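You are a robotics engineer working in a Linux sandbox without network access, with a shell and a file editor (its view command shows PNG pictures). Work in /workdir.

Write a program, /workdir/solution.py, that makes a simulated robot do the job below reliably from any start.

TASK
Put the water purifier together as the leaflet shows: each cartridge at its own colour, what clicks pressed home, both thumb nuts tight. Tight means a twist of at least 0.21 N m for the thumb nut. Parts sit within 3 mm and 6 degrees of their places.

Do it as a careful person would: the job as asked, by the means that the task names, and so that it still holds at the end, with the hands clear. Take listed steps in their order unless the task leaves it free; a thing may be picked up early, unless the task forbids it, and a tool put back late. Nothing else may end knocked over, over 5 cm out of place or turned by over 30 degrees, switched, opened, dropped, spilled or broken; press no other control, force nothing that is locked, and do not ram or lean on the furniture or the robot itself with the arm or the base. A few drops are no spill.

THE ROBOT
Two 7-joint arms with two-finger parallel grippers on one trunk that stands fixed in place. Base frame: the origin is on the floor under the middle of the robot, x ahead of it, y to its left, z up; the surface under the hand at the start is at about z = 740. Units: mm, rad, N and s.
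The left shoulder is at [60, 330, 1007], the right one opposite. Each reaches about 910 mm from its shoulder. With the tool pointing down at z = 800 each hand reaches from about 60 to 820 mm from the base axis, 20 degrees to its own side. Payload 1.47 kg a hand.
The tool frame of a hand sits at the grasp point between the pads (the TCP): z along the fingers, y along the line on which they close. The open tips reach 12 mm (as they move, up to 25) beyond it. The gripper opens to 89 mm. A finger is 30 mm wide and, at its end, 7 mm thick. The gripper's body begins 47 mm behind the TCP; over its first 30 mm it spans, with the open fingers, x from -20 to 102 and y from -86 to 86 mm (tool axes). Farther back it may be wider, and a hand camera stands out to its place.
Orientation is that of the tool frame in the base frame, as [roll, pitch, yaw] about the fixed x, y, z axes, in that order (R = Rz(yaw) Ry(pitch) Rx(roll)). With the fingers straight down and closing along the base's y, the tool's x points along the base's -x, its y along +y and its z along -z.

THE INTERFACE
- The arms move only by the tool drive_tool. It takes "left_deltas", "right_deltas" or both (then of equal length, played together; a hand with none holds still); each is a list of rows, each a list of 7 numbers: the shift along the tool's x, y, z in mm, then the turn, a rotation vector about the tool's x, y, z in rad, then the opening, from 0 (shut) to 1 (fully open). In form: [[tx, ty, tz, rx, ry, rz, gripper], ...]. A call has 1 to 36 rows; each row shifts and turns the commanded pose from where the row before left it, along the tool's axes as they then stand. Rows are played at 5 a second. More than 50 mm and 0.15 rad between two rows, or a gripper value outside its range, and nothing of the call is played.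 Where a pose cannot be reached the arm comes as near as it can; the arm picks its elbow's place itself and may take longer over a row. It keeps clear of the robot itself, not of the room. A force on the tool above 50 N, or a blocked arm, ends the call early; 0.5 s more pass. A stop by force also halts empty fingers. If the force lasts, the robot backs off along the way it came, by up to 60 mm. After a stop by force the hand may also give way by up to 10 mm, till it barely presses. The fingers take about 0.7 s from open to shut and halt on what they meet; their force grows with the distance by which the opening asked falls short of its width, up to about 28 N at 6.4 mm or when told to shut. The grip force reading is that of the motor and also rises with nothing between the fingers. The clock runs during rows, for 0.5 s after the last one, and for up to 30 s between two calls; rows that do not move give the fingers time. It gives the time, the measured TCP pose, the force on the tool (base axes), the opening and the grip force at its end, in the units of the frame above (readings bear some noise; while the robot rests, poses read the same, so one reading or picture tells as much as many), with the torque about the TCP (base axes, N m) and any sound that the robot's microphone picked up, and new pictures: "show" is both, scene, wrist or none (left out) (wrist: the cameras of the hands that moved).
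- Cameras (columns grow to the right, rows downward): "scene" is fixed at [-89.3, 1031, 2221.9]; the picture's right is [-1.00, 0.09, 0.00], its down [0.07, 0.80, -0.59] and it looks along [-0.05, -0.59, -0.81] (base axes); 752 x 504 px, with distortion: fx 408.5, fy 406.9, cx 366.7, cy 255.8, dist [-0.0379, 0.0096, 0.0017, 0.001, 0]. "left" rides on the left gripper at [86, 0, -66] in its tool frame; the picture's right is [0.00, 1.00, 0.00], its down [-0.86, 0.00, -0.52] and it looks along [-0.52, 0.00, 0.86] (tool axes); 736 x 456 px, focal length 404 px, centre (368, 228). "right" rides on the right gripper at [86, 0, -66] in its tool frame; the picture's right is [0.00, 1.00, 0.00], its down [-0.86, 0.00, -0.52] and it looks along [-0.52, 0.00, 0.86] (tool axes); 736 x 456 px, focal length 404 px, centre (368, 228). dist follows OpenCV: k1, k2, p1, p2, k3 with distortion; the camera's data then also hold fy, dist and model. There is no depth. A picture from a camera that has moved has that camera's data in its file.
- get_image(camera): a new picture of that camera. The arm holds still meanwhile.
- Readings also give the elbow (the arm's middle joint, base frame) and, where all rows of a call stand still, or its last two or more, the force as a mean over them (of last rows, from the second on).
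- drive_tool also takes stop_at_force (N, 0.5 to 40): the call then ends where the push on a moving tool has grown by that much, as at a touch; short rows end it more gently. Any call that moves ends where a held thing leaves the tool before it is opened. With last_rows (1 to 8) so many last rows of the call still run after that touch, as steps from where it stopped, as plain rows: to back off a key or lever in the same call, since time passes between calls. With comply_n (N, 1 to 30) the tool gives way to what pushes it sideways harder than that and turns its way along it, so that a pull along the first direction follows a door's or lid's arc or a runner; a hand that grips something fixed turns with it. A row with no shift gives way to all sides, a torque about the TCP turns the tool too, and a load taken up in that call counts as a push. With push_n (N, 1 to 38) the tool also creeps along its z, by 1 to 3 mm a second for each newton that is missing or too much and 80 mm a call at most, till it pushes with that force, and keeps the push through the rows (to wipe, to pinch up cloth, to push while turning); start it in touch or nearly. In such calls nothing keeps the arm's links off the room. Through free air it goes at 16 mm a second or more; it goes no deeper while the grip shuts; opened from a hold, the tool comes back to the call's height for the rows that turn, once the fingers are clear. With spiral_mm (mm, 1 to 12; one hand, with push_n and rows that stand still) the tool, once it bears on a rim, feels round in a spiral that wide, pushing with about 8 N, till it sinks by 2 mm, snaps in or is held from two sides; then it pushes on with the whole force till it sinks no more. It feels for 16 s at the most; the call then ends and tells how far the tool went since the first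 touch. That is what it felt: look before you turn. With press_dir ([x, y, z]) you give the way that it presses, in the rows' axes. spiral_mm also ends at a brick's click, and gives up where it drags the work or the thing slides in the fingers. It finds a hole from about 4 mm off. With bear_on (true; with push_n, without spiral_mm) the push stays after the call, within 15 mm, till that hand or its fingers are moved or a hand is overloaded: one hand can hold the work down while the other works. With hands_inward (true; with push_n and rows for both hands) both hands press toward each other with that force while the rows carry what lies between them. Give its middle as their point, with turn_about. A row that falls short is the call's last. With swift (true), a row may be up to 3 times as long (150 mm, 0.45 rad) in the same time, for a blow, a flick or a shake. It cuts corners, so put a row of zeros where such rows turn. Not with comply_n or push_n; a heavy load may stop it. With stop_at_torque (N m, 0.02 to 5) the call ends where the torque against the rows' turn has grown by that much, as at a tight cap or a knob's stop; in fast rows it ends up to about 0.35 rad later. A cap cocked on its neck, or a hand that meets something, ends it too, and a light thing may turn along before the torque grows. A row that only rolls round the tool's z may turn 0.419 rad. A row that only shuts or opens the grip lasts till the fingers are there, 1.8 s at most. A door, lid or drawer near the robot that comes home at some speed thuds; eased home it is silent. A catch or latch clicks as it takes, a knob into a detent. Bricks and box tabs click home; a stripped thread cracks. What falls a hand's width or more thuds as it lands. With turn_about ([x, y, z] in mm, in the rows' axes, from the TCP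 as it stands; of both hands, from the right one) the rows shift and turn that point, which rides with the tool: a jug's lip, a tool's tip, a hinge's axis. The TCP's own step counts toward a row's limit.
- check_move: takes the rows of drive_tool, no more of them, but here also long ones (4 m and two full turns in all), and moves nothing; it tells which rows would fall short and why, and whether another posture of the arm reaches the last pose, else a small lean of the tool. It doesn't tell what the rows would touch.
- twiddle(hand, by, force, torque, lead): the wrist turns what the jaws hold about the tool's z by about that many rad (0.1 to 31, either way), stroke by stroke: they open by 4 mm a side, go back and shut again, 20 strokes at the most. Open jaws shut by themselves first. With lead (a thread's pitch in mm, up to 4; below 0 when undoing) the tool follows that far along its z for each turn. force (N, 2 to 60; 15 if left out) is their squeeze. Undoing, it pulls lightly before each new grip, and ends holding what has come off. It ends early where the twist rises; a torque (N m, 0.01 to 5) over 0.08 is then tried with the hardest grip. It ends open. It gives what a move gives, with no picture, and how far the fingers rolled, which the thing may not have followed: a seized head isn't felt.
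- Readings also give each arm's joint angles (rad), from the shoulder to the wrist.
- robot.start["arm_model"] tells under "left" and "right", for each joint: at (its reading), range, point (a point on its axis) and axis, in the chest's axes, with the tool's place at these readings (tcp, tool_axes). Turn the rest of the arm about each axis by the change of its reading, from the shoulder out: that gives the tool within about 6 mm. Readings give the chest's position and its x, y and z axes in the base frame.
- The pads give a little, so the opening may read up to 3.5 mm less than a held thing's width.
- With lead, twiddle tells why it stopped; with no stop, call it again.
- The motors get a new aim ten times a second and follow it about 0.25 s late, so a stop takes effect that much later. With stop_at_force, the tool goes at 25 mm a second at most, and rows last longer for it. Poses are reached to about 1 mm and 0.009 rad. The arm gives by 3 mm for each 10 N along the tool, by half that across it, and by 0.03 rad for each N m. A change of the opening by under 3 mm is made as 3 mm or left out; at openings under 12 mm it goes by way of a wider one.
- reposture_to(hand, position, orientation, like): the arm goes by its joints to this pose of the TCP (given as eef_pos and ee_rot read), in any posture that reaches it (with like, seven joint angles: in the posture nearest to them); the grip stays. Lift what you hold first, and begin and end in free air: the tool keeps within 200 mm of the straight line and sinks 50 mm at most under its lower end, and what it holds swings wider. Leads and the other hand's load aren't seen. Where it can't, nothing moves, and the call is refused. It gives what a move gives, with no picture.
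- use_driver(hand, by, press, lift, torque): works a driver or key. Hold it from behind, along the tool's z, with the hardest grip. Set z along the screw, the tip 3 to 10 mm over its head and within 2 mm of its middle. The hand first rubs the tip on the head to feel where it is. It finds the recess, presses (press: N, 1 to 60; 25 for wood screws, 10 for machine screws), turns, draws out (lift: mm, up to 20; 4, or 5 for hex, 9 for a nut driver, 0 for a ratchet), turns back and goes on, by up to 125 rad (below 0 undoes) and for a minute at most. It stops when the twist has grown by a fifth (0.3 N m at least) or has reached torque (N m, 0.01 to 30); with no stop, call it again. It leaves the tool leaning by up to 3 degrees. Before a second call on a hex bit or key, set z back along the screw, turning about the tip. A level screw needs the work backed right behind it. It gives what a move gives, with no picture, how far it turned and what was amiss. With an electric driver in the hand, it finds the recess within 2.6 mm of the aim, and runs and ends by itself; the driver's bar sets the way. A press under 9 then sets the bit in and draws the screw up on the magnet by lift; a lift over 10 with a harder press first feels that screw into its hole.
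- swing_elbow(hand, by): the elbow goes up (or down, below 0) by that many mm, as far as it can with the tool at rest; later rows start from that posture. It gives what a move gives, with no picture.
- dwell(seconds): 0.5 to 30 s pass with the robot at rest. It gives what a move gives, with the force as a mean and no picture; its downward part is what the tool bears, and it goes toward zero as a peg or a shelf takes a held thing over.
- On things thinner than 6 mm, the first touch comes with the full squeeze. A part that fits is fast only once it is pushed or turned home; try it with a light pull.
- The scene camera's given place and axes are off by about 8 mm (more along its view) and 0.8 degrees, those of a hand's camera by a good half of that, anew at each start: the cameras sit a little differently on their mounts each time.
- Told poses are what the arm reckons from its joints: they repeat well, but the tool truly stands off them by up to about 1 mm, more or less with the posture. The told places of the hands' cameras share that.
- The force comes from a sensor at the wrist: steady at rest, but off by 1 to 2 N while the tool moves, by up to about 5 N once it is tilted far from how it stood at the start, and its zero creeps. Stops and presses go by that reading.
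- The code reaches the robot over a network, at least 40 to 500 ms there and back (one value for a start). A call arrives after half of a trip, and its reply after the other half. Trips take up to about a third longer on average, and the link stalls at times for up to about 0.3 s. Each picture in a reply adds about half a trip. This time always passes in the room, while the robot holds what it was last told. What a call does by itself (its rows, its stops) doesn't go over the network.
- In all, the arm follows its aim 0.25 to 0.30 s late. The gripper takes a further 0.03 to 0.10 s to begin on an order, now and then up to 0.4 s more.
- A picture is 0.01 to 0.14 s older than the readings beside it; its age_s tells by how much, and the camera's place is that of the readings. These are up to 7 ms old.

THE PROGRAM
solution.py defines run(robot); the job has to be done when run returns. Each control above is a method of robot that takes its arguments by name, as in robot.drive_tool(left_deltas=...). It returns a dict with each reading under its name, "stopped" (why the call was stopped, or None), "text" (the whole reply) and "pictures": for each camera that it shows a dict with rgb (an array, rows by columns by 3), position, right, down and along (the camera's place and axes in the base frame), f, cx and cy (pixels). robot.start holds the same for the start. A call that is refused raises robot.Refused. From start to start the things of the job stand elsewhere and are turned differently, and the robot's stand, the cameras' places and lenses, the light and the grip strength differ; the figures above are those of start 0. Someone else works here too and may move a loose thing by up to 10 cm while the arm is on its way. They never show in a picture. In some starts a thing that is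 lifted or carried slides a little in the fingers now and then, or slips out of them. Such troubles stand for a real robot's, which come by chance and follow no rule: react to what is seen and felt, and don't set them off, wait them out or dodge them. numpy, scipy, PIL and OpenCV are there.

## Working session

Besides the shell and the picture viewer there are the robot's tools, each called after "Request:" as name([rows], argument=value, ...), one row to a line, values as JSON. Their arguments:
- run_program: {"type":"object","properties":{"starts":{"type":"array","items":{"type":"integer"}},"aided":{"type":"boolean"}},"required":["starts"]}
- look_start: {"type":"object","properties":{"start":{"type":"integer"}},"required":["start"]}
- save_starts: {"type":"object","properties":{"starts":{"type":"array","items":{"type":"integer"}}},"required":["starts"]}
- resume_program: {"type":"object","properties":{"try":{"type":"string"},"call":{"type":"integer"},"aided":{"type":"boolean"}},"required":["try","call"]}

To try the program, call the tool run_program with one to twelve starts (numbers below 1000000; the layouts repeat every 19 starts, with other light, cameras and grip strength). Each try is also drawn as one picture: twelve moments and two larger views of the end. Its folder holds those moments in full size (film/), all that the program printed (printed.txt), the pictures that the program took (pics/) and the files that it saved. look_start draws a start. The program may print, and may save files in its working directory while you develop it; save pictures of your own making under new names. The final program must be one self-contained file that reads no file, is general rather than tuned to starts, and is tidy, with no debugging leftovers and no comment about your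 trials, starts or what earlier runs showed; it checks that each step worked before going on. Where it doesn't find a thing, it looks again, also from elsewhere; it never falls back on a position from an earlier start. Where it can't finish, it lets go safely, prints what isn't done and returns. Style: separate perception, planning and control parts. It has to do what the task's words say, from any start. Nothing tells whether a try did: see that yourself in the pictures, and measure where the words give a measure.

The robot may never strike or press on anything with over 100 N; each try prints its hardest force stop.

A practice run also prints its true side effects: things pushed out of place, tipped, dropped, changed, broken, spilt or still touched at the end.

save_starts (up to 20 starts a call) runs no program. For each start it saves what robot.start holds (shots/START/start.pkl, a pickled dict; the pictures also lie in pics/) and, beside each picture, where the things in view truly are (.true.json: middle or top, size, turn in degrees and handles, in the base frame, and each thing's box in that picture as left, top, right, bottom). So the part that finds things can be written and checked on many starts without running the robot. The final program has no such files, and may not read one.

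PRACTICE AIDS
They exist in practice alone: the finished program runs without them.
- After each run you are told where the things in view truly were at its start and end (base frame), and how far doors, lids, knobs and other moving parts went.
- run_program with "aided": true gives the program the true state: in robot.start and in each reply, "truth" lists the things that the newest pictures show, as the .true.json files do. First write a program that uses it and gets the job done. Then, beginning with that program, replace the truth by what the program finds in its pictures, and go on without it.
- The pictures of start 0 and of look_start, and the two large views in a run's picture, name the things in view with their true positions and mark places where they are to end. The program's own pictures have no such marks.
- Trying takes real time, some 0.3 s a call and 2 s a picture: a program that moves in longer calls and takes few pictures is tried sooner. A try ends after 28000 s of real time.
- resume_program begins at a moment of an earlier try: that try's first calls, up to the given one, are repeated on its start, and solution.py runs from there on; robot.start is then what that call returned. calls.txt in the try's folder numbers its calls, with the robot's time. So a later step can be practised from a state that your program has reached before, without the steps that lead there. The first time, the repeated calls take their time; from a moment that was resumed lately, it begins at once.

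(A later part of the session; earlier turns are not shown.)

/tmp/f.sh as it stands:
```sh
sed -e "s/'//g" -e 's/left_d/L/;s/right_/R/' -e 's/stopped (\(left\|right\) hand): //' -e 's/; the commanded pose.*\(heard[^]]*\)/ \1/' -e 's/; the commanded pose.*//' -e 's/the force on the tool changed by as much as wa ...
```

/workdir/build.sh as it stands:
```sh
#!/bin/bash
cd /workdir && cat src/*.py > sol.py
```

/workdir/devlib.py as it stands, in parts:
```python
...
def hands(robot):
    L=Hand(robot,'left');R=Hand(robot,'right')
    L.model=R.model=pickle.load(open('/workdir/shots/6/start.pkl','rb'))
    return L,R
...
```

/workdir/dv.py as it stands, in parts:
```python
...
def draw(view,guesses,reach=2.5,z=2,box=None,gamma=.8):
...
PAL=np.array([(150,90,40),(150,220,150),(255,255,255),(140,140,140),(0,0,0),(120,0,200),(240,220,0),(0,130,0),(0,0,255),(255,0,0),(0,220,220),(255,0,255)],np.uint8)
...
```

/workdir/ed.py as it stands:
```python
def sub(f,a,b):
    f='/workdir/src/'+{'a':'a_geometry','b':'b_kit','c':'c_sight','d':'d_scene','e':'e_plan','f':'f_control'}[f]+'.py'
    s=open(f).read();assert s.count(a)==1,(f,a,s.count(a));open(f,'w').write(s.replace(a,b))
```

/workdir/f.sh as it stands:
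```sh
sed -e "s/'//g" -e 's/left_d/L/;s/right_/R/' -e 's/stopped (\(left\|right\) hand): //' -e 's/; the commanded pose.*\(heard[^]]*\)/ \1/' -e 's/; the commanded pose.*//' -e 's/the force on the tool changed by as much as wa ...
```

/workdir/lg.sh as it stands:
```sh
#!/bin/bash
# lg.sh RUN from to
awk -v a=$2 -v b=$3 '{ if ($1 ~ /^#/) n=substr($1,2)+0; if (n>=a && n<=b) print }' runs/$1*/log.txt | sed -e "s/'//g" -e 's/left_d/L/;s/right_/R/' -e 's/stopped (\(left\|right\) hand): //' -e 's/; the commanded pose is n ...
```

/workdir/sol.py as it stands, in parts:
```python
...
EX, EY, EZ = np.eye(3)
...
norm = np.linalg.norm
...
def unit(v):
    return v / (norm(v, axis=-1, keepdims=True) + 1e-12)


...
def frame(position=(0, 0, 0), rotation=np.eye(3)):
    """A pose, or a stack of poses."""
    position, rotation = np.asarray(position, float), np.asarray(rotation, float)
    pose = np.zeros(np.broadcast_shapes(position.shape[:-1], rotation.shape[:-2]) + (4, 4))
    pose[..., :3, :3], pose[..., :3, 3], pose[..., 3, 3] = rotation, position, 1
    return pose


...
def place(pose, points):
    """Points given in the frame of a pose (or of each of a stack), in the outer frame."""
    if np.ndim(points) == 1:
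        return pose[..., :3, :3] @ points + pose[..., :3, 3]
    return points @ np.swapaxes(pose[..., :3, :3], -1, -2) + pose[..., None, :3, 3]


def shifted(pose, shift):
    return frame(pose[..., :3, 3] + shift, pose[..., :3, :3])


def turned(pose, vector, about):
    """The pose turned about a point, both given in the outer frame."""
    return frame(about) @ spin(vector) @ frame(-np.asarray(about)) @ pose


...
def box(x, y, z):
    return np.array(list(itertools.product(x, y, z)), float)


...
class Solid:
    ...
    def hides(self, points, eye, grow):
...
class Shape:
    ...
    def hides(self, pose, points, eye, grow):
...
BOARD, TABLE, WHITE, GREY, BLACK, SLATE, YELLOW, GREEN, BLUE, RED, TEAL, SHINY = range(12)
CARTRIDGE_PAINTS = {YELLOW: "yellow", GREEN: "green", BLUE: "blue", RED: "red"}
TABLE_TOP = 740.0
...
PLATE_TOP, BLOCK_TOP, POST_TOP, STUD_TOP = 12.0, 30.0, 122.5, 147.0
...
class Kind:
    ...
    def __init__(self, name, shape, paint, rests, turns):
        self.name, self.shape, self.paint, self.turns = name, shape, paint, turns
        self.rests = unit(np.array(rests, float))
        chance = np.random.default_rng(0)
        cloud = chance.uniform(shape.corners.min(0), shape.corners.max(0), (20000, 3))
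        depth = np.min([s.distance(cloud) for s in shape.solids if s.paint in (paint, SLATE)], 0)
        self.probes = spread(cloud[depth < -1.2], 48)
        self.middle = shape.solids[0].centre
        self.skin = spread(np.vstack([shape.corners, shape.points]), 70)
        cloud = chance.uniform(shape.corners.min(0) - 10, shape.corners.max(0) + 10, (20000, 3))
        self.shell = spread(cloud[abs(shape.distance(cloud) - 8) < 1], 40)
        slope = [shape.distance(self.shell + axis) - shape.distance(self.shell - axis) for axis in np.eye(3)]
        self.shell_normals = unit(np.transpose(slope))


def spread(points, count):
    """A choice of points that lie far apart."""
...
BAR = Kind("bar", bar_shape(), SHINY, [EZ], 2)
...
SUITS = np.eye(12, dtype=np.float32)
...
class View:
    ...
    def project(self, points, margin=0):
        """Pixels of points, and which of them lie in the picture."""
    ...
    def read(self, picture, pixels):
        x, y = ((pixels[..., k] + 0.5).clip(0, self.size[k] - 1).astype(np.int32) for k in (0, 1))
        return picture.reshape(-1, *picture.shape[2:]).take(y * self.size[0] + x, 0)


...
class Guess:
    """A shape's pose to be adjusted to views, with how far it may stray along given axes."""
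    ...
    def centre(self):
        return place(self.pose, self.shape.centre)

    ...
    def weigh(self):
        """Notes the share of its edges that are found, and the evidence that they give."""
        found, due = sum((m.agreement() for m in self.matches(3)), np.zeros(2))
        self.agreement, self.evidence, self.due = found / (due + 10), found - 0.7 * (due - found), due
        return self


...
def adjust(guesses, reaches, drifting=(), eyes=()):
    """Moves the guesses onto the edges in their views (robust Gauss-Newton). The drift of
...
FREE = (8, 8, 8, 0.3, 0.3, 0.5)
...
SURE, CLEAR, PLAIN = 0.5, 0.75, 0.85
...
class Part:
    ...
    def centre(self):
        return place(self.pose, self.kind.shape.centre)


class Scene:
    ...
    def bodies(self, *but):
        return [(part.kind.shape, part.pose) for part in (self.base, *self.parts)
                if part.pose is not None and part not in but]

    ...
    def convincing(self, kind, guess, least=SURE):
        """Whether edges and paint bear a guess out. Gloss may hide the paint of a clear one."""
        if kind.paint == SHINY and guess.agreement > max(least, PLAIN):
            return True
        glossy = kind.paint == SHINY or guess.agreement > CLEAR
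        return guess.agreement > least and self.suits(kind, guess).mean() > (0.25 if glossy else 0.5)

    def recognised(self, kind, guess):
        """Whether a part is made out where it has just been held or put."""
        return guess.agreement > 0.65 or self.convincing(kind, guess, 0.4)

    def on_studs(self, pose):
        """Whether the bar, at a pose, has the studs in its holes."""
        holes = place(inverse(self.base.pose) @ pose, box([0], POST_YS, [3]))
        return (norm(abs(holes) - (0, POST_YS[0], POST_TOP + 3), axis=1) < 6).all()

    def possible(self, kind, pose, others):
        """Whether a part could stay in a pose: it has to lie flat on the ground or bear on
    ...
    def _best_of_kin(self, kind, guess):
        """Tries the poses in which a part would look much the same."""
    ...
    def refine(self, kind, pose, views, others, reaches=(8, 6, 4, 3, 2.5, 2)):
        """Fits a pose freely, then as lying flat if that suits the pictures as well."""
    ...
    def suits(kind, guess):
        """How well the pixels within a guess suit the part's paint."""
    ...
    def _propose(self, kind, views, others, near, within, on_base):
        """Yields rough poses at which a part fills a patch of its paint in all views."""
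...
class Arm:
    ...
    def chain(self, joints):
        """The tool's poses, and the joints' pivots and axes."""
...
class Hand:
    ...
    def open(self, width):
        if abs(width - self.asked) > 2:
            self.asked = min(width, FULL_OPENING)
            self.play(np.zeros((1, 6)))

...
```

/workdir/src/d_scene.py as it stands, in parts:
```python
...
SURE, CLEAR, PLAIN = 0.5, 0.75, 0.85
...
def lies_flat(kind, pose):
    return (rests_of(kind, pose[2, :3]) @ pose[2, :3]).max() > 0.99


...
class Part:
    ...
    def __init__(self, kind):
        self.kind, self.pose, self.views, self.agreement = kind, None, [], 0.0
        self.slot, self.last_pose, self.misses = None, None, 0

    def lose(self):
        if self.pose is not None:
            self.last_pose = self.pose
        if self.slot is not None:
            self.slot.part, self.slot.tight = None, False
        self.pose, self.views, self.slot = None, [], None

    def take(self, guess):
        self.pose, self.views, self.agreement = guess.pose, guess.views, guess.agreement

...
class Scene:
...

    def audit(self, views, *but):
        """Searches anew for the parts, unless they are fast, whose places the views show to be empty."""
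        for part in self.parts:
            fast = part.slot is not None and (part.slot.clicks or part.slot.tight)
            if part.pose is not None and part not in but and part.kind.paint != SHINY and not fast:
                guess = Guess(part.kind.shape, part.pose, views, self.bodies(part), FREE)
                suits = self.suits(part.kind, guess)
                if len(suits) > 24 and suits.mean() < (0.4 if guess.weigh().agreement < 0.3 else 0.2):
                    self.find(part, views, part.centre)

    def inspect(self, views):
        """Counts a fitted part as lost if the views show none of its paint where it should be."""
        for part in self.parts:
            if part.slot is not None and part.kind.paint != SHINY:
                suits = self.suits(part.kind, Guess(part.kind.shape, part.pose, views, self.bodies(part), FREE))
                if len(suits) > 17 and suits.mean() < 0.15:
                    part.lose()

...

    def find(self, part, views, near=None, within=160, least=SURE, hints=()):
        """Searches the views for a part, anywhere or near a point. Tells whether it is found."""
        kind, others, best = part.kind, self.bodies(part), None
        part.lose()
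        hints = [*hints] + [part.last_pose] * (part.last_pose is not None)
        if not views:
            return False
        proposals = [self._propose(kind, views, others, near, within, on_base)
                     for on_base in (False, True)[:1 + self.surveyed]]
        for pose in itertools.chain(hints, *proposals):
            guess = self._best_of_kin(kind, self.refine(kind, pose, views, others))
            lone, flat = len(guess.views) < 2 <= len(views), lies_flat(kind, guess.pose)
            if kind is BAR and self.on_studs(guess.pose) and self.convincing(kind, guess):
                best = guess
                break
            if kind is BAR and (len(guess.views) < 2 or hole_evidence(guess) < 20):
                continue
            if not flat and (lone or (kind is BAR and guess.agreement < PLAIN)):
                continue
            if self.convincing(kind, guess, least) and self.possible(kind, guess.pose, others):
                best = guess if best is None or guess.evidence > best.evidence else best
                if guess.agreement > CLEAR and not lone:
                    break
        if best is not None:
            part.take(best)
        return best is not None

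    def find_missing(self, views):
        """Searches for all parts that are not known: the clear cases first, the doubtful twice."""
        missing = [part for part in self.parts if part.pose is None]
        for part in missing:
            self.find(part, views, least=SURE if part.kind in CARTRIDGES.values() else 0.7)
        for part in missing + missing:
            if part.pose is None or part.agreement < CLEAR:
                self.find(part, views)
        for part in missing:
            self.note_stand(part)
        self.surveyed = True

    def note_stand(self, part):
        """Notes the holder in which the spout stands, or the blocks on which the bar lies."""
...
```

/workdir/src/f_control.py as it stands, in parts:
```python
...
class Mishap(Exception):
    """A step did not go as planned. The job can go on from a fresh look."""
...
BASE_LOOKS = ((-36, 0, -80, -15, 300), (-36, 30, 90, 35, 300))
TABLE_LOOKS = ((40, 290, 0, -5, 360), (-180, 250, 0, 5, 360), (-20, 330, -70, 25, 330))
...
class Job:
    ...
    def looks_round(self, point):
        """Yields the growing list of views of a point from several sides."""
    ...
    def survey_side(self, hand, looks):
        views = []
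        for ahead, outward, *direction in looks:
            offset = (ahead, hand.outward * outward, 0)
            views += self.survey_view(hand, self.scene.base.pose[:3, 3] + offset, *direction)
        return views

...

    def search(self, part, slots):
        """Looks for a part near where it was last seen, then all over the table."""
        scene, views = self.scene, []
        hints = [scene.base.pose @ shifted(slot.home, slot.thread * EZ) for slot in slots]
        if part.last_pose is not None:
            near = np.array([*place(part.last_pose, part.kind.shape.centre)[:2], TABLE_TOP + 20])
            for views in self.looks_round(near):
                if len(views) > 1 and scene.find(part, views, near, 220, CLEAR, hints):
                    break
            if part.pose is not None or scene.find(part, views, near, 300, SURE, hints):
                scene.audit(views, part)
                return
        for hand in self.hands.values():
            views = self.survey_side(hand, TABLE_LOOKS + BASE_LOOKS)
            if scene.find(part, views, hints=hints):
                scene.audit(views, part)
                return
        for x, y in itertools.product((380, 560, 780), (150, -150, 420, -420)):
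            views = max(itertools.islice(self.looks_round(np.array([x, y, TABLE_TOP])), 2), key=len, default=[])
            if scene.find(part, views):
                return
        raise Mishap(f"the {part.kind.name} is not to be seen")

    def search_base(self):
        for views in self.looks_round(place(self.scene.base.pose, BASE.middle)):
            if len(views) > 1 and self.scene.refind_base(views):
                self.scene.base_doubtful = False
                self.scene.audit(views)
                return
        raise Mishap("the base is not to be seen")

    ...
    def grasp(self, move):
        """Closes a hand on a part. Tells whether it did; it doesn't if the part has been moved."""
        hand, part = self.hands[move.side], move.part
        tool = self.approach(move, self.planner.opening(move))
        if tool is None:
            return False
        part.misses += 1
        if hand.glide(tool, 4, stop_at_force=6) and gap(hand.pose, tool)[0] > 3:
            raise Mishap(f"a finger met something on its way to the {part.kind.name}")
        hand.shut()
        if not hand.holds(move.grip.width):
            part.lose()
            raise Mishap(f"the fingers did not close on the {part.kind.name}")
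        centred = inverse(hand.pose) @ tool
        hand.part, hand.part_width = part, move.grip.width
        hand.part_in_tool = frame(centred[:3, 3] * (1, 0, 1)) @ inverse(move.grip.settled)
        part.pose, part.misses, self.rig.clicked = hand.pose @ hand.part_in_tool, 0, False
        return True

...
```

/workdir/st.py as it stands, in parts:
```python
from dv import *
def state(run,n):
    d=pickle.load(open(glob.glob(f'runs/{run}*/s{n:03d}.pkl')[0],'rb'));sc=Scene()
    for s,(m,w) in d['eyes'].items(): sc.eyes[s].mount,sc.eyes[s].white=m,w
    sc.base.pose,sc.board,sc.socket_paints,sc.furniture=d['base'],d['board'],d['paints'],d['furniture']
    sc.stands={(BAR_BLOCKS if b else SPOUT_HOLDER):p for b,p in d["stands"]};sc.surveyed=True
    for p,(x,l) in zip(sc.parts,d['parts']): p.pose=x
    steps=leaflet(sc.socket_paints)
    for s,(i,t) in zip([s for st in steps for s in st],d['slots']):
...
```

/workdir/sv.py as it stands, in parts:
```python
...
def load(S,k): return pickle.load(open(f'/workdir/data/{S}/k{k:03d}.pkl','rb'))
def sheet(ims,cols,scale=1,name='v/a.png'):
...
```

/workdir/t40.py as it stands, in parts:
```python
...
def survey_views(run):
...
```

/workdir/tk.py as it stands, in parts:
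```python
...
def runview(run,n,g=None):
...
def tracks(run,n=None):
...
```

```bash
cd /workdir && cat > t41.py <<'E'
from tk import *
out={}
pts=box((-7,0,7),np.linspace(-125,125,51),[6])
for run in sys.argv[1:]:
    for k,g,sc,part in tracks(run):
        if part.kind is not BAR or not sc.on_studs(g['pose']): continue
        v=runview(run,k,g)
        pose=sc.base.pose@frame((0,0,POST_TOP))
        P=place(pose,pts);px,ok=v.project(P);ok&=~v.fingers.hides(v.tool,P,v.pose[:3,3],3.0)
        pa=v.read(v.paints,px[ok]);col=np.isin(pa,list(CARTRIDGE_PAINTS)).mean()
        lum=np.log(v.read(v.image,px).astype(float)+10).reshape(3,51,3);okk=ok.reshape(3,51)
        d=norm(np.diff(lum,axis=1),axis=2);o=okk[:,1:]&okk[:,:-1]
        out.setdefault(run,[]).append(f'{col:.2f}/{d[o].mean():.2f}({ok.sum()})')
for r,o in out.items(): print(r,*o)
E
export OMP_NUM_THREADS=1; python t41.py 031_start5{1,2,3,4,5,6,7,8} 030_start4{3,4,6,7,8,9} 030_start50 034_start5{2,5} 035_start{43,47,53,57}; ./lg.sh 035_start47 209 240 400 | grep -v route | bash f.sh 130 | grep -v "repos"
```

```text
031_start51 0.00/0.04(114)
031_start53 0.00/0.05(114)
031_start54 0.00/0.03(126)
031_start55 0.00/0.06(105)
031_start56 0.00/0.04(112)
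031_start57 0.00/0.03(129)
031_start58 0.00/0.04(120)
030_start43 0.00/0.04(124)
030_start44 0.00/0.04(120) 0.00/0.04(123) 0.00/0.05(120) 0.00/0.05(123) 0.00/0.07(105) 0.00/0.07(105)
030_start46 0.00/0.04(111)
030_start47 0.00/0.02(126) 0.00/0.03(126) 0.00/0.04(123) 0.00/0.03(126) 0.00/0.05(111) 0.00/0.04(123)
030_start48 0.00/0.05(108)
030_start49 0.00/0.05(123)
030_start50 0.00/0.05(122)
034_start52 0.00/0.03(153) 0.00/0.04(126) 0.00/0.04(126)
034_start55 0.00/0.05(108) 0.00/0.04(123) 0.00/0.04(123)
035_start43 0.05/0.15(126) 0.12/0.19(111) 0.11/0.20(126) 0.04/0.19(132) 0.08/0.14(120) 0.05/0.18(153) 0.09/0.17(117) 0.12/0.19(114)
035_start47 0.11/0.21(114)
035_start53 0.13/0.16(117) 0.11/0.16(117)
035_start57 0.12/0.17(111) 0.09/0.26(126) 0.11/0.17(126) 0.13/0.16(126)
 #209 t448.5 drive {R: 1x[0,0,0,0,0,0,0.38],show: wrist} -> [645.7,43.8,927] F [0.2,-0.3,0.4] Tz 0.03 w 34.4
 track base agree 0.98 due 1557 shift [ 0.25 0.07 -0.11] turn [-0.02 -0.01 -0.03] at [609.61 13.35 822.24]
 track link agree 0.91 due 530 shift [-0.07 0.4 -1.02] turn [ 0.9 0.27 -0.64] at [646.1 73.66 859. ]
CHECK link clicked True fitted True
MOVE bar left goal cost 1.7+0.5+0.4 lean 22 21 from [754.9 13.86 762.99] to [646.08 13.25 870.46]
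 #210 t451.4 drive {L: 1x[0,0,0,0,0,0,0.38]} -> [279.8,450.1,1080] F [1.6,-0.2,0] Tz -0.01 w 34.4
 #213 t460.1 drive {L: 3x[0,0,16.67,0,0,0,0.38],stop_a: 10} -> [743.3,29.6,832.2] F [2.5,0.1,-0.2] Tz -0.14 w 34.4
 #214 t460.9 drive {L: 1x[0,0,0,0,0,0,0.38],show: wrist} -> [743.4,30,832.3] F [2.4,0.2,-0.5] Tz -0.13 w 34.4
 track bar agree 0.99 due 841 shift [ 0.7 0.03 -0.46] turn [-0.17 0.5 -0.46] at [755.6 13.89 762.53]
 #215 t464.2 drive {L: 13x[0.04,0.1,3.88,0,-0,0,0.38],stop_a: 6} -> [753,13,785] F [2.2,-0.1,-0.4] Tz -0.13 w 34.4
 #216 t465.2 drive {L: 1x[0,0,0,0,0,0,0]} -> [753.1,13.1,785.4] F [2.2,-0.2,-0.2] Tz -0.13 w 26.3
 #217 t466.9 drive {L: 5x[-1.7,0.84,-4.63,0,0,0,0],stop_a: 7} -> [752.3,13.2,810.1] F [2.5,0,-0.5] Tz -0.14 w 0 q [stopped in row 
Setback: stopped in row 5: the held thing left the tool
 #218 t467.9 drive {L: 1x[0,0,0,0,0,0,0.11]} -> [752.4,13.1,810.2] F [2.6,0,-0.5] Tz -0.14 w 10
 #219 t469.3 drive {L: 4x[-0.03,0.03,-12.51,0,0,0,0.11]} -> [744.8,31,856] F [2.6,0,-0.7] Tz -0.16 w 10
 #220 t470.8 drive {L: 1x[0,0,0,0,0,0,1]} -> [745.1,30.7,856.5] F [2.4,-0.1,-0.6] Tz -0.14 w 88.8
 #221 t471.9 drive {L: 2x[-0.13,0.14,-24.82,0,0,0,1]} -> [736.7,47.4,902.7] F [2.3,0.1,-0.6] Tz -0.15 w 88.8
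 #223 t475.6 drive {L: 1x[0,0,0,0,0,0,1],show: wrist} -> [721.3,33.7,958.7] F [1.9,0.1,-1.3] Tz -0.1 w 88.8
 #225 t478.3 drive {L: 1x[0,0,0,0,0,0,1],show: wrist} -> [657.2,50.2,933.6] F [1.7,0.3,-1.7] Tz -0.12 w 88.8
 find bar True [644.63 13.22 868.44] up [ 0. -0. 1.] agree 0.65 cpu 0.1
MOVE bar right goal cost 0+0.5+0.3 lean 10 10 from [644.63 13.22 868.44] to [646.08 13.25 870.46]
 #228 t488.7 drive {R: 1x[0,0,0,0,0,0,0.5]} -> [644.5,5.2,935.4] F [0.1,-0.3,0.4] Tz 0.01 w 44.4
 #229 t489.6 drive {R: 1x[0,0,0,0,0,0,0.5],show: wrist} -> [644.5,5.1,935.3] F [0.2,-0.4,0.3] Tz 0.01 w 44.4
 track bar agree 0.79 due 848 shift [ 2.5 0. -0.01] turn [-0.46 0.03 0.11] at [647.13 13.22 868.43]
 #230 t490.6 drive {R: 1x[0.5,2.55,5.04,0,-0.01,-0,0.5]} -> [647.4,6.9,930.9] F [0.3,-0.2,0.2] Tz 0.01 w 44.4
 #231 t493.6 drive {R: 12x[0,0,3.75,0,0,-0,0.5],stop_a: 6} -> [647.2,13.5,885.4] F [0.3,-0.4,0.5] Tz 0.01 w 44.4
 #232 t494.9 drive {R: 1x[0,0,0,0,0,0,0]} -> [645.8,13.8,886.1] F [-2.7,-1.5,1.3] Tz 0.05 w 24.1
 #233 t496.3 drive {R: 13x[0.32,-0,-1.9,0,0,0,0],stop_a: 7} -> [645.8,13.9,886.2] F [-4.2,-1.8,0.3] Tz 0.02 w 24.1 q ["stopped in 
 #234 t497.1 drive {R: 1x[-0.25,0.27,-0.04,-0.01,0.01,-0,0],stop_a: 12} -> [645.8,13.7,886] F [-5.5,-2.1,0.2] Tz 0.04 w 24.1
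 #235 t498.7 drive {R: 5x[-0.3,-0,1.71,0,0,0,0],stop_a: 6,comply: 3} -> [646.3,13.8,885.8] F [-3.2,-2.1,5.3] Tz 0.06 w 24.1
 #236 t499.7 drive {R: 2x[0.79,0.07,-4.06,0.01,-0,0,0]} -> [646.6,14,886.1] F [2,1.2,0.4] Tz 0.01 w 24.1
 #237 t500.8 drive {R: 1x[0,0,0,0,0,0,0.38]} -> [644.9,13.3,886.3] F [0.1,-0.5,0.3] Tz 0 w 34
 #238 t502.2 drive {R: 4x[0,-0,-12.5,0,0,0,0.38]} -> [648.2,5.3,934.9] F [0.2,-0.4,0] Tz 0.01 w 34
 #239 t503 drive {R: 1x[0,0,0,0,0,0,0.38],show: wrist} -> [648.3,5.3,935.2] F [0.1,-0.5,0.3] Tz 0 w 34
 track base agree 0.97 due 1917 shift [0.21 0.36 0.24] turn [-0. 0.07 0.06] at [609.82 13.7 822.48]
 track bar agree 0.80 due 853 shift [ 1.53 -0. -3.5 ] turn [ 0.18 0.07 -0.06] at [647.89 13.64 870.15]
CHECK bar clicked False fitted True
MOVE thumb nut left goal cost 0+0+0.1 lean 0 0 from [547.74 219.07 755.74] to [646.42 153.64 876.27]
 #240 t506.4 drive {L: 1x[0,0,0,0,0,0,0.53]} -> [280.1,450.1,1079.9] F [1.8,-0.2,0.1] Tz -0.02 w 46.6
```

```bash
cd /workdir && cat > e1.py <<'E'
from ed import sub
sub('d','''def hole_evidence(bar):''','''def sightings(guess, points, ahead=0.0):
    """Yields each view of a guess, the pixels of points, and which of them are open to view.
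    What stands up to `ahead` mm in front of a point does not count as hiding it."""
    for view in guess.views:
        (pixels, open_to_view), eye = view.project(points), view.pose[:3, 3]
        for shape, pose in guess.others:
            open_to_view &= ~shape.hides(pose, points + ahead * unit(eye - points), eye, 0.0)
        yield view, pixels, open_to_view & ~view.fingers.hides(view.tool, points, eye, 0.0)


def roughness(bar):
    """How much the colour jumps along a guess at the bar. The row of links has nearly the
    same edges as the bar, but not its unbroken face."""
    points, jumps = place(bar.pose, box([0], np.arange(-125, 126, 5), [3])), [np.zeros(3)]
    for view, pixels, open_to_view in sightings(bar, points, 12):
        steps = norm(np.diff(np.log(view.read(view.image, pixels) + 10.0), axis=0), axis=1)
        jumps.append(steps[open_to_view[1:] & open_to_view[:-1]])
    return np.concatenate(jumps).mean()


def hole_evidence(bar):''')
sub('d','''        points, values = place(guess.pose, kind.probes), [np.zeros(3)]
        for view in guess.views:
            pixels, open_to_view = view.project(points)
            for shape, pose in [*guess.others, (view.fingers, view.tool)]:
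                open_to_view &= ~shape.hides(pose, points, view.pose[:3, 3], 0.0)
            values.append(SUITS[kind.paint, view.read(view.paints, pixels[open_to_view])])
        return np.concatenate(values)
''','''        values = [SUITS[kind.paint, view.read(view.paints, pixels[open_to_view])]
                  for view, pixels, open_to_view in sightings(guess, place(guess.pose, kind.probes))]
        return np.concatenate([np.zeros(3), *values])
''')
E
python e1.py; ./build.sh; cat > t41.py <<'E'
from tk import *
from t40 import survey_views
out={}
for run in sys.argv[1:]:
    o=out.setdefault(run,[])
    sc,views=survey_views(run);bar=[p for p in sc.parts if p.kind is BAR][0]
    vs=[v for v in views if v.project(place(bar.pose,BAR.probes))[1].mean()>.3]
    o.append('S%.2f'%roughness(Guess(BAR.shape,bar.pose,vs,sc.bodies(bar),FREE))+'(max %.2f)'%max(roughness(Guess(BAR.shape,bar.pose,[v],sc.bodies(bar),FREE)) for v in vs))
    for k,g,sc,part in tracks(run):
        if part.kind is not BAR: continue
        v=runview(run,k,g)
        o.append(('*' if sc.on_studs(g['pose']) else '')+'%.2f'%roughness(Guess(BAR.shape,g['pose'],[v],sc.bodies(part),FREE)))
for r,o in out.items(): print(r[2:3]+r[-2:],*[x.replace('0.','.') for x in o])
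E
export OMP_NUM_THREADS=1; python t41.py 031_start5{1,2,3,4,5,6,7,8} 030_start4{3,4,6,7,8,9} 030_start50 034_start5{2,5} 035_start{43,47,53,57}
```

```text
151 S.03(max .03) .05 .10 .09 .09 *.04
152 S.03(max .04) .04 .06 .06 .05
153 S.04(max .05) .06 .11 .11 .12 *.04
154 S.04(max .04) .03 .06 .04 *.02
155 S.03(max .04) .07 .14 .11 .12 *.05
156 S.03(max .05) .04 .09 .10 .11 .11 *.04
157 S.03(max .04) .04 .08 .07 *.02
158 S.03(max .04) .05 .05 .08 .07 *.03
043 S.04(max .04) .04 .08 .07 .05 *.03
044 S.03(max .06) .04 .08 .05 *.03 *.04 .09 .09 *.04 *.04 *.06 .16 .13 *.06
046 S.03(max .04) .03 .05 .05 .05 .05 .05 .04 .04 .10 .09 .09 *.04
047 S.04(max .05) .02 .07 .05 *.02 *.03 .08 .07 *.03 *.03 .12 .01 *.05 .18 .22 .22 .21 .21 .02 .05 .04 *.03
048 S.04(max .05) .05 .09 .09 .10 *.05
049 S.03(max .03) .05 .08 .06 .05 .06 *.04
050 S.03(max .03) .05 .08 .08 .09 .08 *.05
452 S.03(max .04) .02 .04 .02 *.02 *.04 .06 .06 *.03
455 S.03(max .04) .08 .14 .10 .11 *.05 *.04 .06 .09 .09 .09 *.04
543 S.04(max .04) .06 .10 *.14 *.15 *.17 .20 .18 *.16 *.14 *.15 *.15 *.20 .22 .22
547 S.04(max .05) .02 .21 *.20
553 S.04(max .05) .24 *.15 *.14
557 S.03(max .04) .03 .08 *.14 *.17 *.15 *.15
```

```bash
cd /workdir && cat > e1.py <<'E'
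from ed import sub
sub('d','''        if kind.paint == SHINY and guess.agreement > max(least, PLAIN):
''','''        if kind is BAR and roughness(guess) > 0.11:
            return False
        if kind.paint == SHINY and guess.agreement > max(least, PLAIN):
''')
sub('d','''        return guess.agreement > 0.65 or self.convincing(kind, guess, 0.4)
''','''        if kind is BAR and self.on_studs(guess.pose):
            return self.convincing(kind, guess, CLEAR)
        return guess.agreement > 0.65 or self.convincing(kind, guess, 0.4)
''')
sub('d','self.on_studs(guess.pose) and self.convincing(kind, guess):','self.on_studs(guess.pose) and self.recognised(kind, guess):')
sub('d','axis=1) < 6).all()','axis=1) < 7).all()')
sub('b','6, leeway=7)','6, leeway=6)')
E
python e1.py; ./build.sh; cat t33.py; ./lg.sh 035_start53 253 333 300 | grep "wrist\|find\|Setb\|track" | bash f.sh 110 | sed 's/drive {.*wrist}//;s/ F .*//' | paste - - | cut -c1-150
```

```text
from tk import *
from st import state
# t33.py RUN state part_index n n n : offline find
run=sys.argv[1];sc,pl,steps=state(run,int(sys.argv[2]));part=sc.parts[int(sys.argv[3])]
d=pickle.load(open(glob.glob(f'runs/{run}*/s{int(sys.argv[2]):03d}.pkl')[0],'rb'));part.last_pose=d['parts'][int(sys.argv[3])][1]
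V=[]
for n in sys.argv[4:]:
    side=pickle.load(open(glob.glob(f'/workdir/runs/{run}*/k{int(n):03d}.pkl')[0],'rb'))[0]
    V.append(runview(run,int(n),dict(mount=sc.eyes[side].mount,white=sc.eyes[side].white)))
slots=[s for st in steps for s in st if s.kind is part.kind and s.part is None]
for hints in ([sc.base.pose@shifted(s.home,s.thread*EZ) for s in slots],[]):
    lp=part.last_pose;t=time.time()
    r=sc.find(part,V,np.array([*place(lp,part.kind.shape.centre)[:2],760]),220,CLEAR,hints)
    print(r,part.pose is not None and (part.centre,part.pose[2,:3],round(part.agreement,2)),round(time.time()-t,1));part.pose=None;part.last_pose=lp
 #257 t558.2  -> [801.6,5.5,814.3]	 track link agree 0.87 due 582 shift [ 0.6 -2.57 -0.83] turn [ 1.03 0.56 -1.67] at [808.86 3.37 787.96]
Setback: stopped in row 5: the held thing left the tool	 #262 t566.5  -> [721.8,46.7,959.5]
 #264 t569.4  -> [657.5,62.4,933.4]	 find link False cpu 8.3
 find link True [779.55 98.34 760.6 ] up [-0.29 -0.04 0.96] agree 0.73 cpu 6.5	 #268 t593.9  -> [779.5,139.2,835]
 track base agree 0.93 due 1644 shift [0.96 0.43 0.11] turn [-0.01 -0. 0.11] at [659.52 114.25 824.65]	 track link agree 0.56 due 191 shift [ 1.22 -0.
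 #275 t607.5  -> [741.4,97.7,959.1]	 #277 t610.7  -> [675.9,98.1,934.2]
 find link False cpu 6.9	 find link True [786.95 161.36 763.82] up [-0.22 -0.06 0.97] agree 0.74 cpu 8.4
 #281 t640.2  -> [782.2,222.2,822.7]	 track link agree 0.71 due 567 shift [ 0.96 -1.8 0.63] turn [ 0.18 -0. 0.34] at [787.91 159.56 764.45]
 #285 t647.6  -> [787.2,187,812]	 track link agree 0.69 due 718 shift [ 1.73 -0.12 -1.01] turn [-0.29 0.42 0.26] at [788.33 159.22 791.36]
 #289 t653.2  -> [697.2,82.9,911.2]	 track link agree 0.65 due 732 shift [ 2.51 -0.1 -1.17] turn [-0.11 2.56 0.11] at [697.86 53.41 894.27]
 track base agree 0.87 due 1894 shift [ 0.13 -0.43 -0.23] turn [ 0.01 -0.06 0. ] at [659.65 113.82 824.42]	 #291 t655.4  -> [697.1,82,911.1]
 track link agree 0.53 due 737 shift [ 2.03 0.15 -1.53] turn [-0.2 4.4 0.42] at [697.72 52.81 895.2 ]	 track base agree 0.88 due 1985 shift [-0.31 -0.
 #293 t657.6  -> [696.8,80.5,907.4]	 track link agree 0.55 due 770 shift [ 3.54 0.3 -2.8 ] turn [0.13 6.07 0.11] at [697.13 51.81 894.14]
Setback: the link is not in the hand as it should be	 #303 t674.9  -> [321.8,81.8,959]
 #305 t678.4  -> [392.3,44.8,956.9]	 find link False cpu 4
 #307 t686.9  -> [360.5,130.3,957.5]	 find link False cpu 6.5
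 #309 t696.2  -> [262.2,46.1,933.7]	 find link False cpu 9
 find link False cpu 8.9	 #311 t718.8  -> [674.4,403.3,1005.3]
 #313 t721.2  -> [499.3,363.1,1012]	 #315 t726  -> [696.7,386,973.8]
 #318 t729.7  -> [644.3,201.5,931.9]	 #321 t736.6  -> [660.5,225.4,936]
 find link False cpu 7.9	 #325 t752.1  -> [674.1,-176.3,1004.3]
 #327 t754.5  -> [499.2,-136.2,1011.5]	 #329 t758.4  -> [696.6,-159.5,974.2]
 #331 t761.2  -> [644.1,25,932]	 #333 t767.1  -> [659.9,1.9,935.8]
 find link True [ 260.64 -287.41 750.75] up [0. 0. 1.] agree 0.68 cpu 7	Setback: no way to take the link
```

```bash
cd /workdir && Z=.66 python tk.py 035_start53 262 264 281 327 318 331
```

```text
(no output)
```

View /workdir/v/a.png

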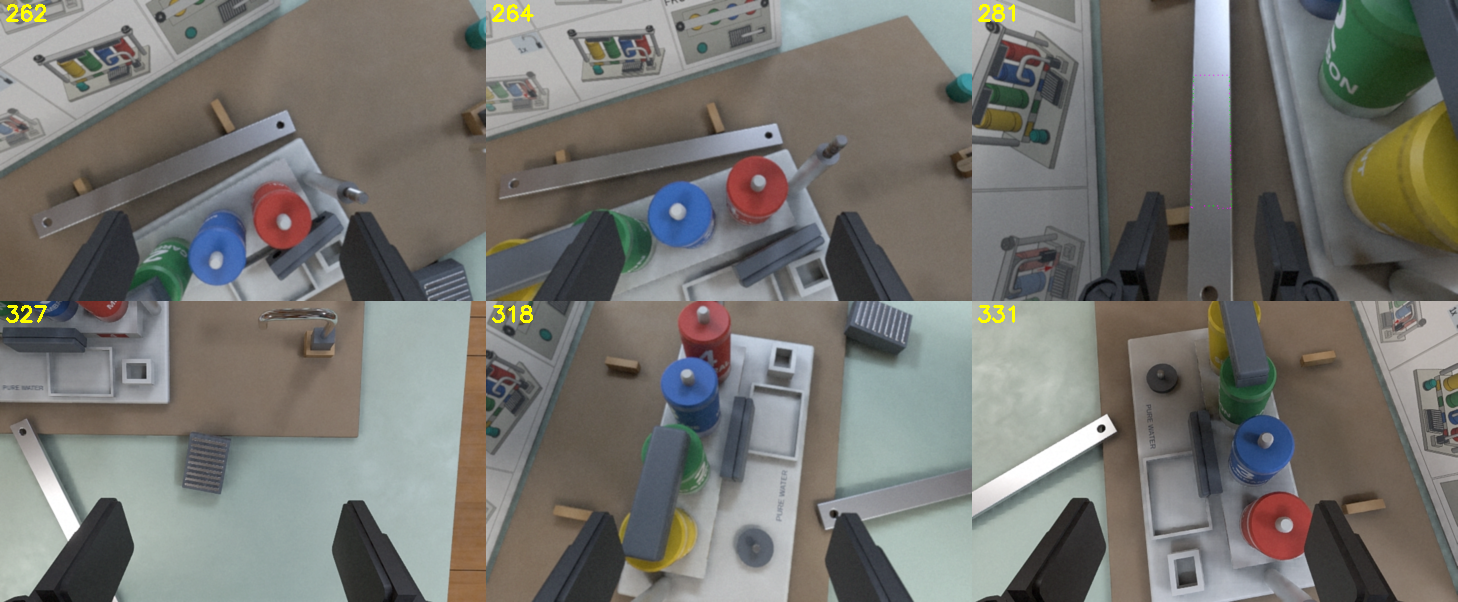

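```bash
cd /workdir && ls runs/035_start53/s*.pkl | sed 's/.*\/s//;s/.pkl//' | tr '\n' ' '; ls runs/035_start53/k*.pkl | sed 's/.*\/k//;s/.pkl//' | awk '$1>=187&&$1<=205' | tr '\n' ' '; cat > t42.py <<'E'
from tk import *
from st import state
# t42.py RUN state part_index near(0/1) n n n : proposals of an offline find
np.set_printoptions(precision=2,suppress=True)
run=sys.argv[1];sc,pl,steps=state(run,int(sys.argv[2]));part=sc.parts[int(sys.argv[3])];kind=part.kind
d=pickle.load(open(glob.glob(f'runs/{run}*/s{int(sys.argv[2]):03d}.pkl')[0],'rb'));lp=d['parts'][int(sys.argv[3])][1];part.pose=None
V=[]
for n in sys.argv[5:]:
    side=pickle.load(open(glob.glob(f'/workdir/runs/{run}*/k{int(n):03d}.pkl')[0],'rb'))[0]
    V.append(runview(run,int(n),dict(mount=sc.eyes[side].mount,white=sc.eyes[side].white)))
near=np.array([*place(lp,kind.shape.centre)[:2],760]) if sys.argv[4]=='1' else None
others=sc.bodies(part);G=[]
for ob in (False,True):
    for pose in sc._propose(kind,V,others,near,220,ob):
        g=sc._best_of_kin(kind,sc.refine(kind,pose,V,others))
        if g.agreement>.35: print(ob,place(pose,kind.shape.centre).round(),'->',g.centre.round(),g.pose[2,:3],'agree %.2f ev %.0f suits %.2f'%(g.agreement,g.evidence,sc.suits(kind,g).mean()),'poss',sc.possible(kind,g.pose,others),len(g.views))
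        G.append(g)
b=max(G,key=lambda g:g.evidence)
sheet([cv2.resize(draw(v,[Guess(kind.shape,b.pose,[v],others,FREE)],z=2,reach=3),None,fx=.33,fy=.33,interpolation=cv2.INTER_AREA) for v in V]+[cv2.resize(PAL[v.paints],None,fx=.66,fy=.66) for v in V],len(V))
E
export OMP_NUM_THREADS=1; python - <<'E'
import pickle
d=pickle.load(open('runs/035_start53/s333.pkl','rb'));print([(i,p is None) for i,(p,l) in enumerate(d['parts'])][7:9])
E
python t42.py 035_start53 333 7 0 318 327 331 333
```

```text
026 040 045 068 085 104 121 140 156 175 191 205 224 242 247 259 264 271 277 300 333 334 368 369 403 404 438 439 473 492 497 503 514 528 533 550 590 610 657 669 674 692 707 714 732 748 753 195 199 202 205 [(7, False), (8, False)]
False [286. 301. 778.] -> [286. 301. 779.] [-0.94 -0.35 -0.01] agree 0.75 ev 75 suits 0.55 poss True 1
False [883.  -7. 790.] -> [881.  -5. 791.] [ 0.66 -0.58 -0.47] agree 0.56 ev 93 suits 0.57 poss True 1
False [284. 304. 776.] -> [282. 303. 776.] [-0.88 -0.47 -0.05] agree 0.87 ev 98 suits 0.60 poss True 1
False [723. 171. 797.] -> [724. 172. 794.] [-0.01  0.94  0.35] agree 0.58 ev 95 suits 0.82 poss True 3
False [307. 283. 789.] -> [304. 281. 790.] [-0.89 -0.45 -0.06] agree 0.88 ev 103 suits 0.59 poss True 1
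False [305. 281. 788.] -> [303. 279. 789.] [-0.88 -0.47 -0.07] agree 0.89 ev 109 suits 0.58 poss True 1
False [886.  17. 787.] -> [883.  12. 789.] [-0.36  0.72 -0.6 ] agree 0.47 ev 31 suits 0.52 poss True 1
True [639.  43. 799.] -> [640.  43. 760.] [ 0.  0. -1.] agree 0.37 ev -94 suits 0.48 poss False 4
True [655.  74. 792.] -> [653.  78. 795.] [-0.01 -0.99  0.12] agree 0.50 ev 177 suits 0.85 poss True 4
True [279. 312. 774.] -> [278. 312. 775.] [-0.38 -0.23 -0.9 ] agree 0.88 ev 100 suits 0.61 poss True 1
True [874.   7. 812.] -> [874.   8. 812.] [0.76 0.6  0.23] agree 0.45 ev 20 suits 0.56 poss True 1
True [643.  50. 760.] -> [645.  48. 760.] [-0. -0. -1.] agree 0.40 ev -7 suits 0.54 poss False 4
True [617.  -1. 760.] -> [614.  -3. 760.] [-0. -0.  1.] agree 0.47 ev 87 suits 0.19 poss False 4
True [851.  22. 833.] -> [851.  24. 832.] [ 0.28  0.59 -0.76] agree 0.67 ev 107 suits 0.58 poss True 1
True [878.  43. 821.] -> [876.  41. 822.] [ 0.26 -0.68  0.68] agree 0.59 ev 90 suits 0.50 poss True 1
True [655. 113. 760.] -> [650. 108. 760.] [-0. -0.  1.] agree 0.53 ev 141 suits 0.80 poss False 4
True [612. 186. 783.] -> [609. 179. 760.] [0. 0. 1.] agree 0.35 ev -44 suits 0.38 poss False 3
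True [657. 146. 760.] -> [653. 150. 760.] [-0.  0.  1.] agree 0.42 ev 11 suits 0.64 poss False 4
True [654. 101. 760.] -> [650. 102. 760.] [ 0. -0.  1.] agree 0.60 ev 248 suits 0.79 poss False 4
```

```bash
cd /workdir && cp -r src bak/src_035 && cat > e1.py <<'E'
from ed import sub
s=open('src/d_scene.py').read()
a=s.index("    def find(self, part, views");b=s.index("    def find_missing")
s=s[:a]+'''    def find(self, part, views, near=None, within=160, least=SURE, hints=()):
        """Searches the views for a part, anywhere or near a point. Tells whether it is found."""
        part.lose()
        best = None
        for guess in self._guesses(part, views, near, within, hints) if views else ():
            lone = len(guess.views) < 2 <= len(views)
            if part.kind is BAR and self.on_studs(guess.pose) and self.recognised(BAR, guess):
                best = guess
                break
            if self._credible(part, guess, lone, least):
                best = guess if best is None or guess.evidence > best.evidence else best
                if guess.agreement > CLEAR and not lone:
                    break
        if best is not None:
            part.take(best)
        return best is not None

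    def _guesses(self, part, views, near, within, hints):
        """Yields fits of a part: at hints, at patches of its paint, then round the near misses."""
        kind, others, tried = part.kind, self.bodies(part), []
        hints = [*hints] + [part.last_pose] * (part.last_pose is not None)
        proposals = [self._propose(kind, views, others, near, within, on_base)
                     for on_base in (False, True)[:1 + self.surveyed]]
        for pose in itertools.chain(hints, *proposals):
            tried.append(self._best_of_kin(kind, self.refine(kind, pose, views, others)))
            yield tried[-1]
        tried = [guess for guess in tried if len(guess.views) > 1 and guess.agreement > 0.35]
        for guess in sorted(tried, key=lambda guess: -guess.evidence)[:2 * self.surveyed]:
            yield self._best_of_kin(kind, self._climb(kind, guess))

    def _climb(self, kind, guess):
        """The best fit that comes of jolting a guess again and again."""
        def merit(fit):
            return fit.evidence - 0.2 * fit.due * (not self.possible(kind, fit.pose, fit.others))

        most = merit(guess)
        for size in np.linspace(8, 3, 24):
            jolt = self.chance.normal(0, size, 6)
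            pose = turned(guess.pose, guess.pose[:3, :3] @ (jolt[3:] * kind.nimbleness), guess.centre)
            toward_eye = np.mean([unit(view.pose[:3, 3] - guess.centre) for view in guess.views], 0)
            pose = shifted(pose, 0.5 * jolt[:3] + self.chance.normal(0, 1.5 * size) * toward_eye)
            rival = Guess(kind.shape, pose, guess.views, guess.others, FREE)
            adjust([rival], (8, 5, 3, 2))
            if merit(rival.weigh()) > most:
                guess, most = rival, merit(rival)
        return guess

    def _credible(self, part, guess, lone, least):
        """Whether a guess may be taken for the part. It needs clearer proof if only one of
        the views shows it, or if the part was sought there in vain before."""
        kind, flat = part.kind, lies_flat(part.kind, guess.pose)
        if kind is BAR and (len(guess.views) < 2 or hole_evidence(guess) < 20):
            return False
        if lone and not flat:
            return False
        if (kind is BAR and not flat) or any(norm(guess.centre - spot) < 20 for spot in part.decoys):
            least = PLAIN
        least = max(least, CLEAR * (lone and self.surveyed))
        return self.convincing(kind, guess, least) and self.possible(kind, guess.pose, guess.others)

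'''+s[b:]
a=s.index("    def audit(");b=s.index("    def inspect")
s=s[:a]+'''    def audit(self, views, *but):
        """Searches anew for the parts, unless they are fast, whose places the views show to be empty."""
        for part in self.parts:
            fast = part.slot is not None and (part.slot.clicks or part.slot.tight or part.kind is BAR)
            if part.pose is not None and part not in but and not fast and self._is_gone(part, views):
                self.find(part, views, part.centre)

    def _is_gone(self, part, views):
        guess = Guess(part.kind.shape, part.pose, views, self.bodies(part), FREE).weigh()
        if part.kind.paint == SHINY:
            doubtful = guess.due > 300 and guess.agreement < 0.3
            return doubtful and self.refine(part.kind, part.pose, views, guess.others).agreement < 0.4
        suits = self.suits(part.kind, guess)
        return len(suits) > 24 and suits.mean() < (0.4 if guess.agreement < 0.3 else 0.2)

'''+s[b:]
open('src/d_scene.py','w').write(s)
sub('d','self.slot, self.last_pose, self.misses = None, None, 0','self.slot, self.last_pose, self.misses, self.decoys = None, None, 0, []')
sub('d','''    def take(self, guess):''','''    def doubt(self):
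        """Loses the part, and notes its place as a false one unless it was seen clearly."""
        if self.agreement < CLEAR:
            self.decoys.append(self.centre)
        self.lose()

    def take(self, guess):''')
sub('b','''        self.skin = spread(''','''        self.nimbleness = 1 / np.sqrt(shape.half @ shape.half - shape.half ** 2)
        self.skin = spread(''')
sub('f','''            part.lose()
            raise Mishap(f"the fingers did not close on the {part.kind.name}")''','''            part.doubt()
            raise Mishap(f"the fingers did not close on the {part.kind.name}")''')
sub('f','''                part.lose()
                part.misses = 0''','''                part.doubt()
                part.misses = 0''')
s=open('src/f_control.py').read()
a=s.index("    def search(self, part");b=s.index("    def search_base")
s=s[:a]+'''    def search(self, part, slots):
        """Looks for a part near where it was last seen, then all over the table."""
        def found(views, *where):
            scene.audit(views, part)
            return scene.find(part, views, *where, hints=hints)

        scene, views = self.scene, []
        hints = [scene.base.pose @ shifted(slot.home, slot.thread * EZ) for slot in slots]
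        if part.last_pose is not None:
            near = np.array([*place(part.last_pose, part.kind.shape.centre)[:2], TABLE_TOP + 20])
            for views in self.looks_round(near):
                if len(views) > 1 and found(views, near, 220, CLEAR):
                    return
            if found(views, near, 300):
                return
        for hand in self.hands.values():
            if found(self.survey_side(hand, TABLE_LOOKS + BASE_LOOKS)):
                return
        for x, y in itertools.product((380, 560, 780), (150, -150, 420, -420)):
            looks = itertools.islice(self.looks_round(np.array([x, y, TABLE_TOP])), 2)
            if found(max(looks, key=len, default=[])):
                return
        part.decoys.clear()
        raise Mishap(f"the {part.kind.name} is not to be seen")

'''+s[b:]
open('src/f_control.py','w').write(s)
E
python e1.py; ./build.sh; cat > t43.py <<'E'
from tk import *
from st import state
# t43.py RUN state part_index near(0/1) n n n : audit + find
np.set_printoptions(precision=2,suppress=True)
run=sys.argv[1]
for seed in range(3):
    sc,pl,steps=state(run,int(sys.argv[2]));part=sc.parts[int(sys.argv[3])];kind=part.kind;sc.chance=np.random.default_rng(seed)
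    d=pickle.load(open(glob.glob(f'runs/{run}*/s{int(sys.argv[2]):03d}.pkl')[0],'rb'));lp=d['parts'][int(sys.argv[3])][1];part.pose=None;part.last_pose=lp
    V=[]
    for n in sys.argv[5:]:
        side=pickle.load(open(glob.glob(f'/workdir/runs/{run}*/k{int(n):03d}.pkl')[0],'rb'))[0]
        V.append(runview(run,int(n),dict(mount=sc.eyes[side].mount,white=sc.eyes[side].white)))
    near=np.array([*place(lp,kind.shape.centre)[:2],760]) if sys.argv[4]=='1' else None
    before=[p.pose for p in sc.parts];t=time.time();sc.audit(V,part)
    ch=[(p.kind.name,None if p.pose is None else p.centre.round()) for p,b in zip(sc.parts,before) if p.pose is not b]
    slots=[s for st in steps for s in st if s.kind is part.kind and s.part is None]
    r=sc.find(part,V,near,220,SURE,[sc.base.pose@shifted(s.home,s.thread*EZ) for s in slots])
    print(ch,r and (part.centre.round(),part.pose[2,:3],round(float(part.agreement),2)),round(time.time()-t,1))
E
export OMP_NUM_THREADS=1; python t43.py 035_start53 191 7 1 195 199 > o1.txt & python t43.py 035_start53 191 7 1 195 199 202 205 > o2.txt; wait;  python t43.py 035_start53 333 7 0 318 327 331 333 >> o1.txt & python t43.py 035_start53 259 7 1 262 264 >> o2.txt; wait; cat o1.txt o2.txt | sed 's/array//g'
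```

```text
[] False 10.7
[] (([653.,  78., 795.]), ([-0.01, -0.99,  0.12]), 0.5) 14.1
[] False 16.0Traceback (most recent call last):
  File "/workdir/t43.py", line 13, in <module>
    near=np.array([*place(lp,kind.shape.centre)[:2],760]) if sys.argv[4]=='1' else None
                    ~~~~~^^^^^^^^^^^^^^^^^^^^^^
  File "/workdir/sol.py", line 60, in place
    return pose[..., :3, :3] @ points + pose[..., :3, 3]
           ~~~~^^^^^^^^^^^^^
TypeError: 'NoneType' object is not subscriptable
Traceback (most recent call last):
  File "/workdir/t43.py", line 13, in <module>
    near=np.array([*place(lp,kind.shape.centre)[:2],760]) if sys.argv[4]=='1' else None
                    ~~~~~^^^^^^^^^^^^^^^^^^^^^^
  File "/workdir/sol.py", line 60, in place
    return pose[..., :3, :3] @ points + pose[..., :3, 3]
           ~~~~^^^^^^^^^^^^^
TypeError: 'NoneType' object is not subscriptable
Traceback (most recent call last):
  File "/workdir/t43.py", line 13, in <module>
    near=np.array([*place(lp,kind.shape.centre)[:2],760]) if sys.argv[4]=='1' else None
                    ~~~~~^^^^^^^^^^^^^^^^^^^^^^
  File "/workdir/sol.py", line 60, in place
    return pose[..., :3, :3] @ points + pose[..., :3, 3]
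           ~~~~^^^^^^^^^^^^^
TypeError: 'NoneType' object is not subscriptable
```

```bash
cd /workdir && python - <<'E'
import pickle
for n in (191,259,333):
    d=pickle.load(open(f'runs/035_start53/s{n}.pkl','rb'));print(n,[(i,None if p is None else p[:3,3].round().tolist()) for i,(p,l) in enumerate(d['parts'])][5:9])
E
export OMP_NUM_THREADS=1; python t43.py 035_start53 191 8 1 195 199 > o1.txt & python t43.py 035_start53 191 8 1 195 199 202 205 > o2.txt; wait;  python t43.py 035_start53 333 8 0 318 327 331 333 >> o1.txt & python t43.py 035_start53 259 8 1 262 264 >> o2.txt; wait; cat o1.txt o2.txt | sed 's/array//g'
```

```text
191 [(5, [805.0, 114.0, 762.0]), (6, [500.0, -89.0, 746.0]), (7, [859.0, -191.0, 750.0]), (8, None)]
259 [(5, [805.0, 114.0, 762.0]), (6, [500.0, -89.0, 746.0]), (7, [695.0, 174.0, 852.0]), (8, None)]
333 [(5, [805.0, 114.0, 762.0]), (6, [500.0, -89.0, 746.0]), (7, [696.0, 174.0, 852.0]), (8, [261.0, -287.0, 741.0])]
[] (([644.,  16., 785.]), ([ 0.53, -0.46, -0.71]), 0.62) 9.5
[] (([644.,  17., 782.]), ([-0.65,  0.36, -0.67]), 0.63) 11.6
[] (([644.,  17., 782.]), ([-0.59,  0.33, -0.74]), 0.63) 11.4
[] (([651., 105., 778.]), ([-0.12,  0.01,  0.99]), 0.53) 15.3
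[] False 12.5
[] False 12.5
[] (([644.,  18., 779.]), ([-0.67,  0.06, -0.74]), 0.54) 11.5
[] False 10.8
[] (([644.,  18., 779.]), ([-0.68,  0.03, -0.73]), 0.56) 14.9
[] (([780.,  98., 761.]), ([-0.29, -0.04,  0.96]), 0.75) 11.1
[] (([781., 108., 761.]), ([0.29, 0.05, 0.96]), 0.73) 10.0
[] (([780.,  98., 761.]), ([-0.29, -0.04,  0.96]), 0.73) 11.5
```

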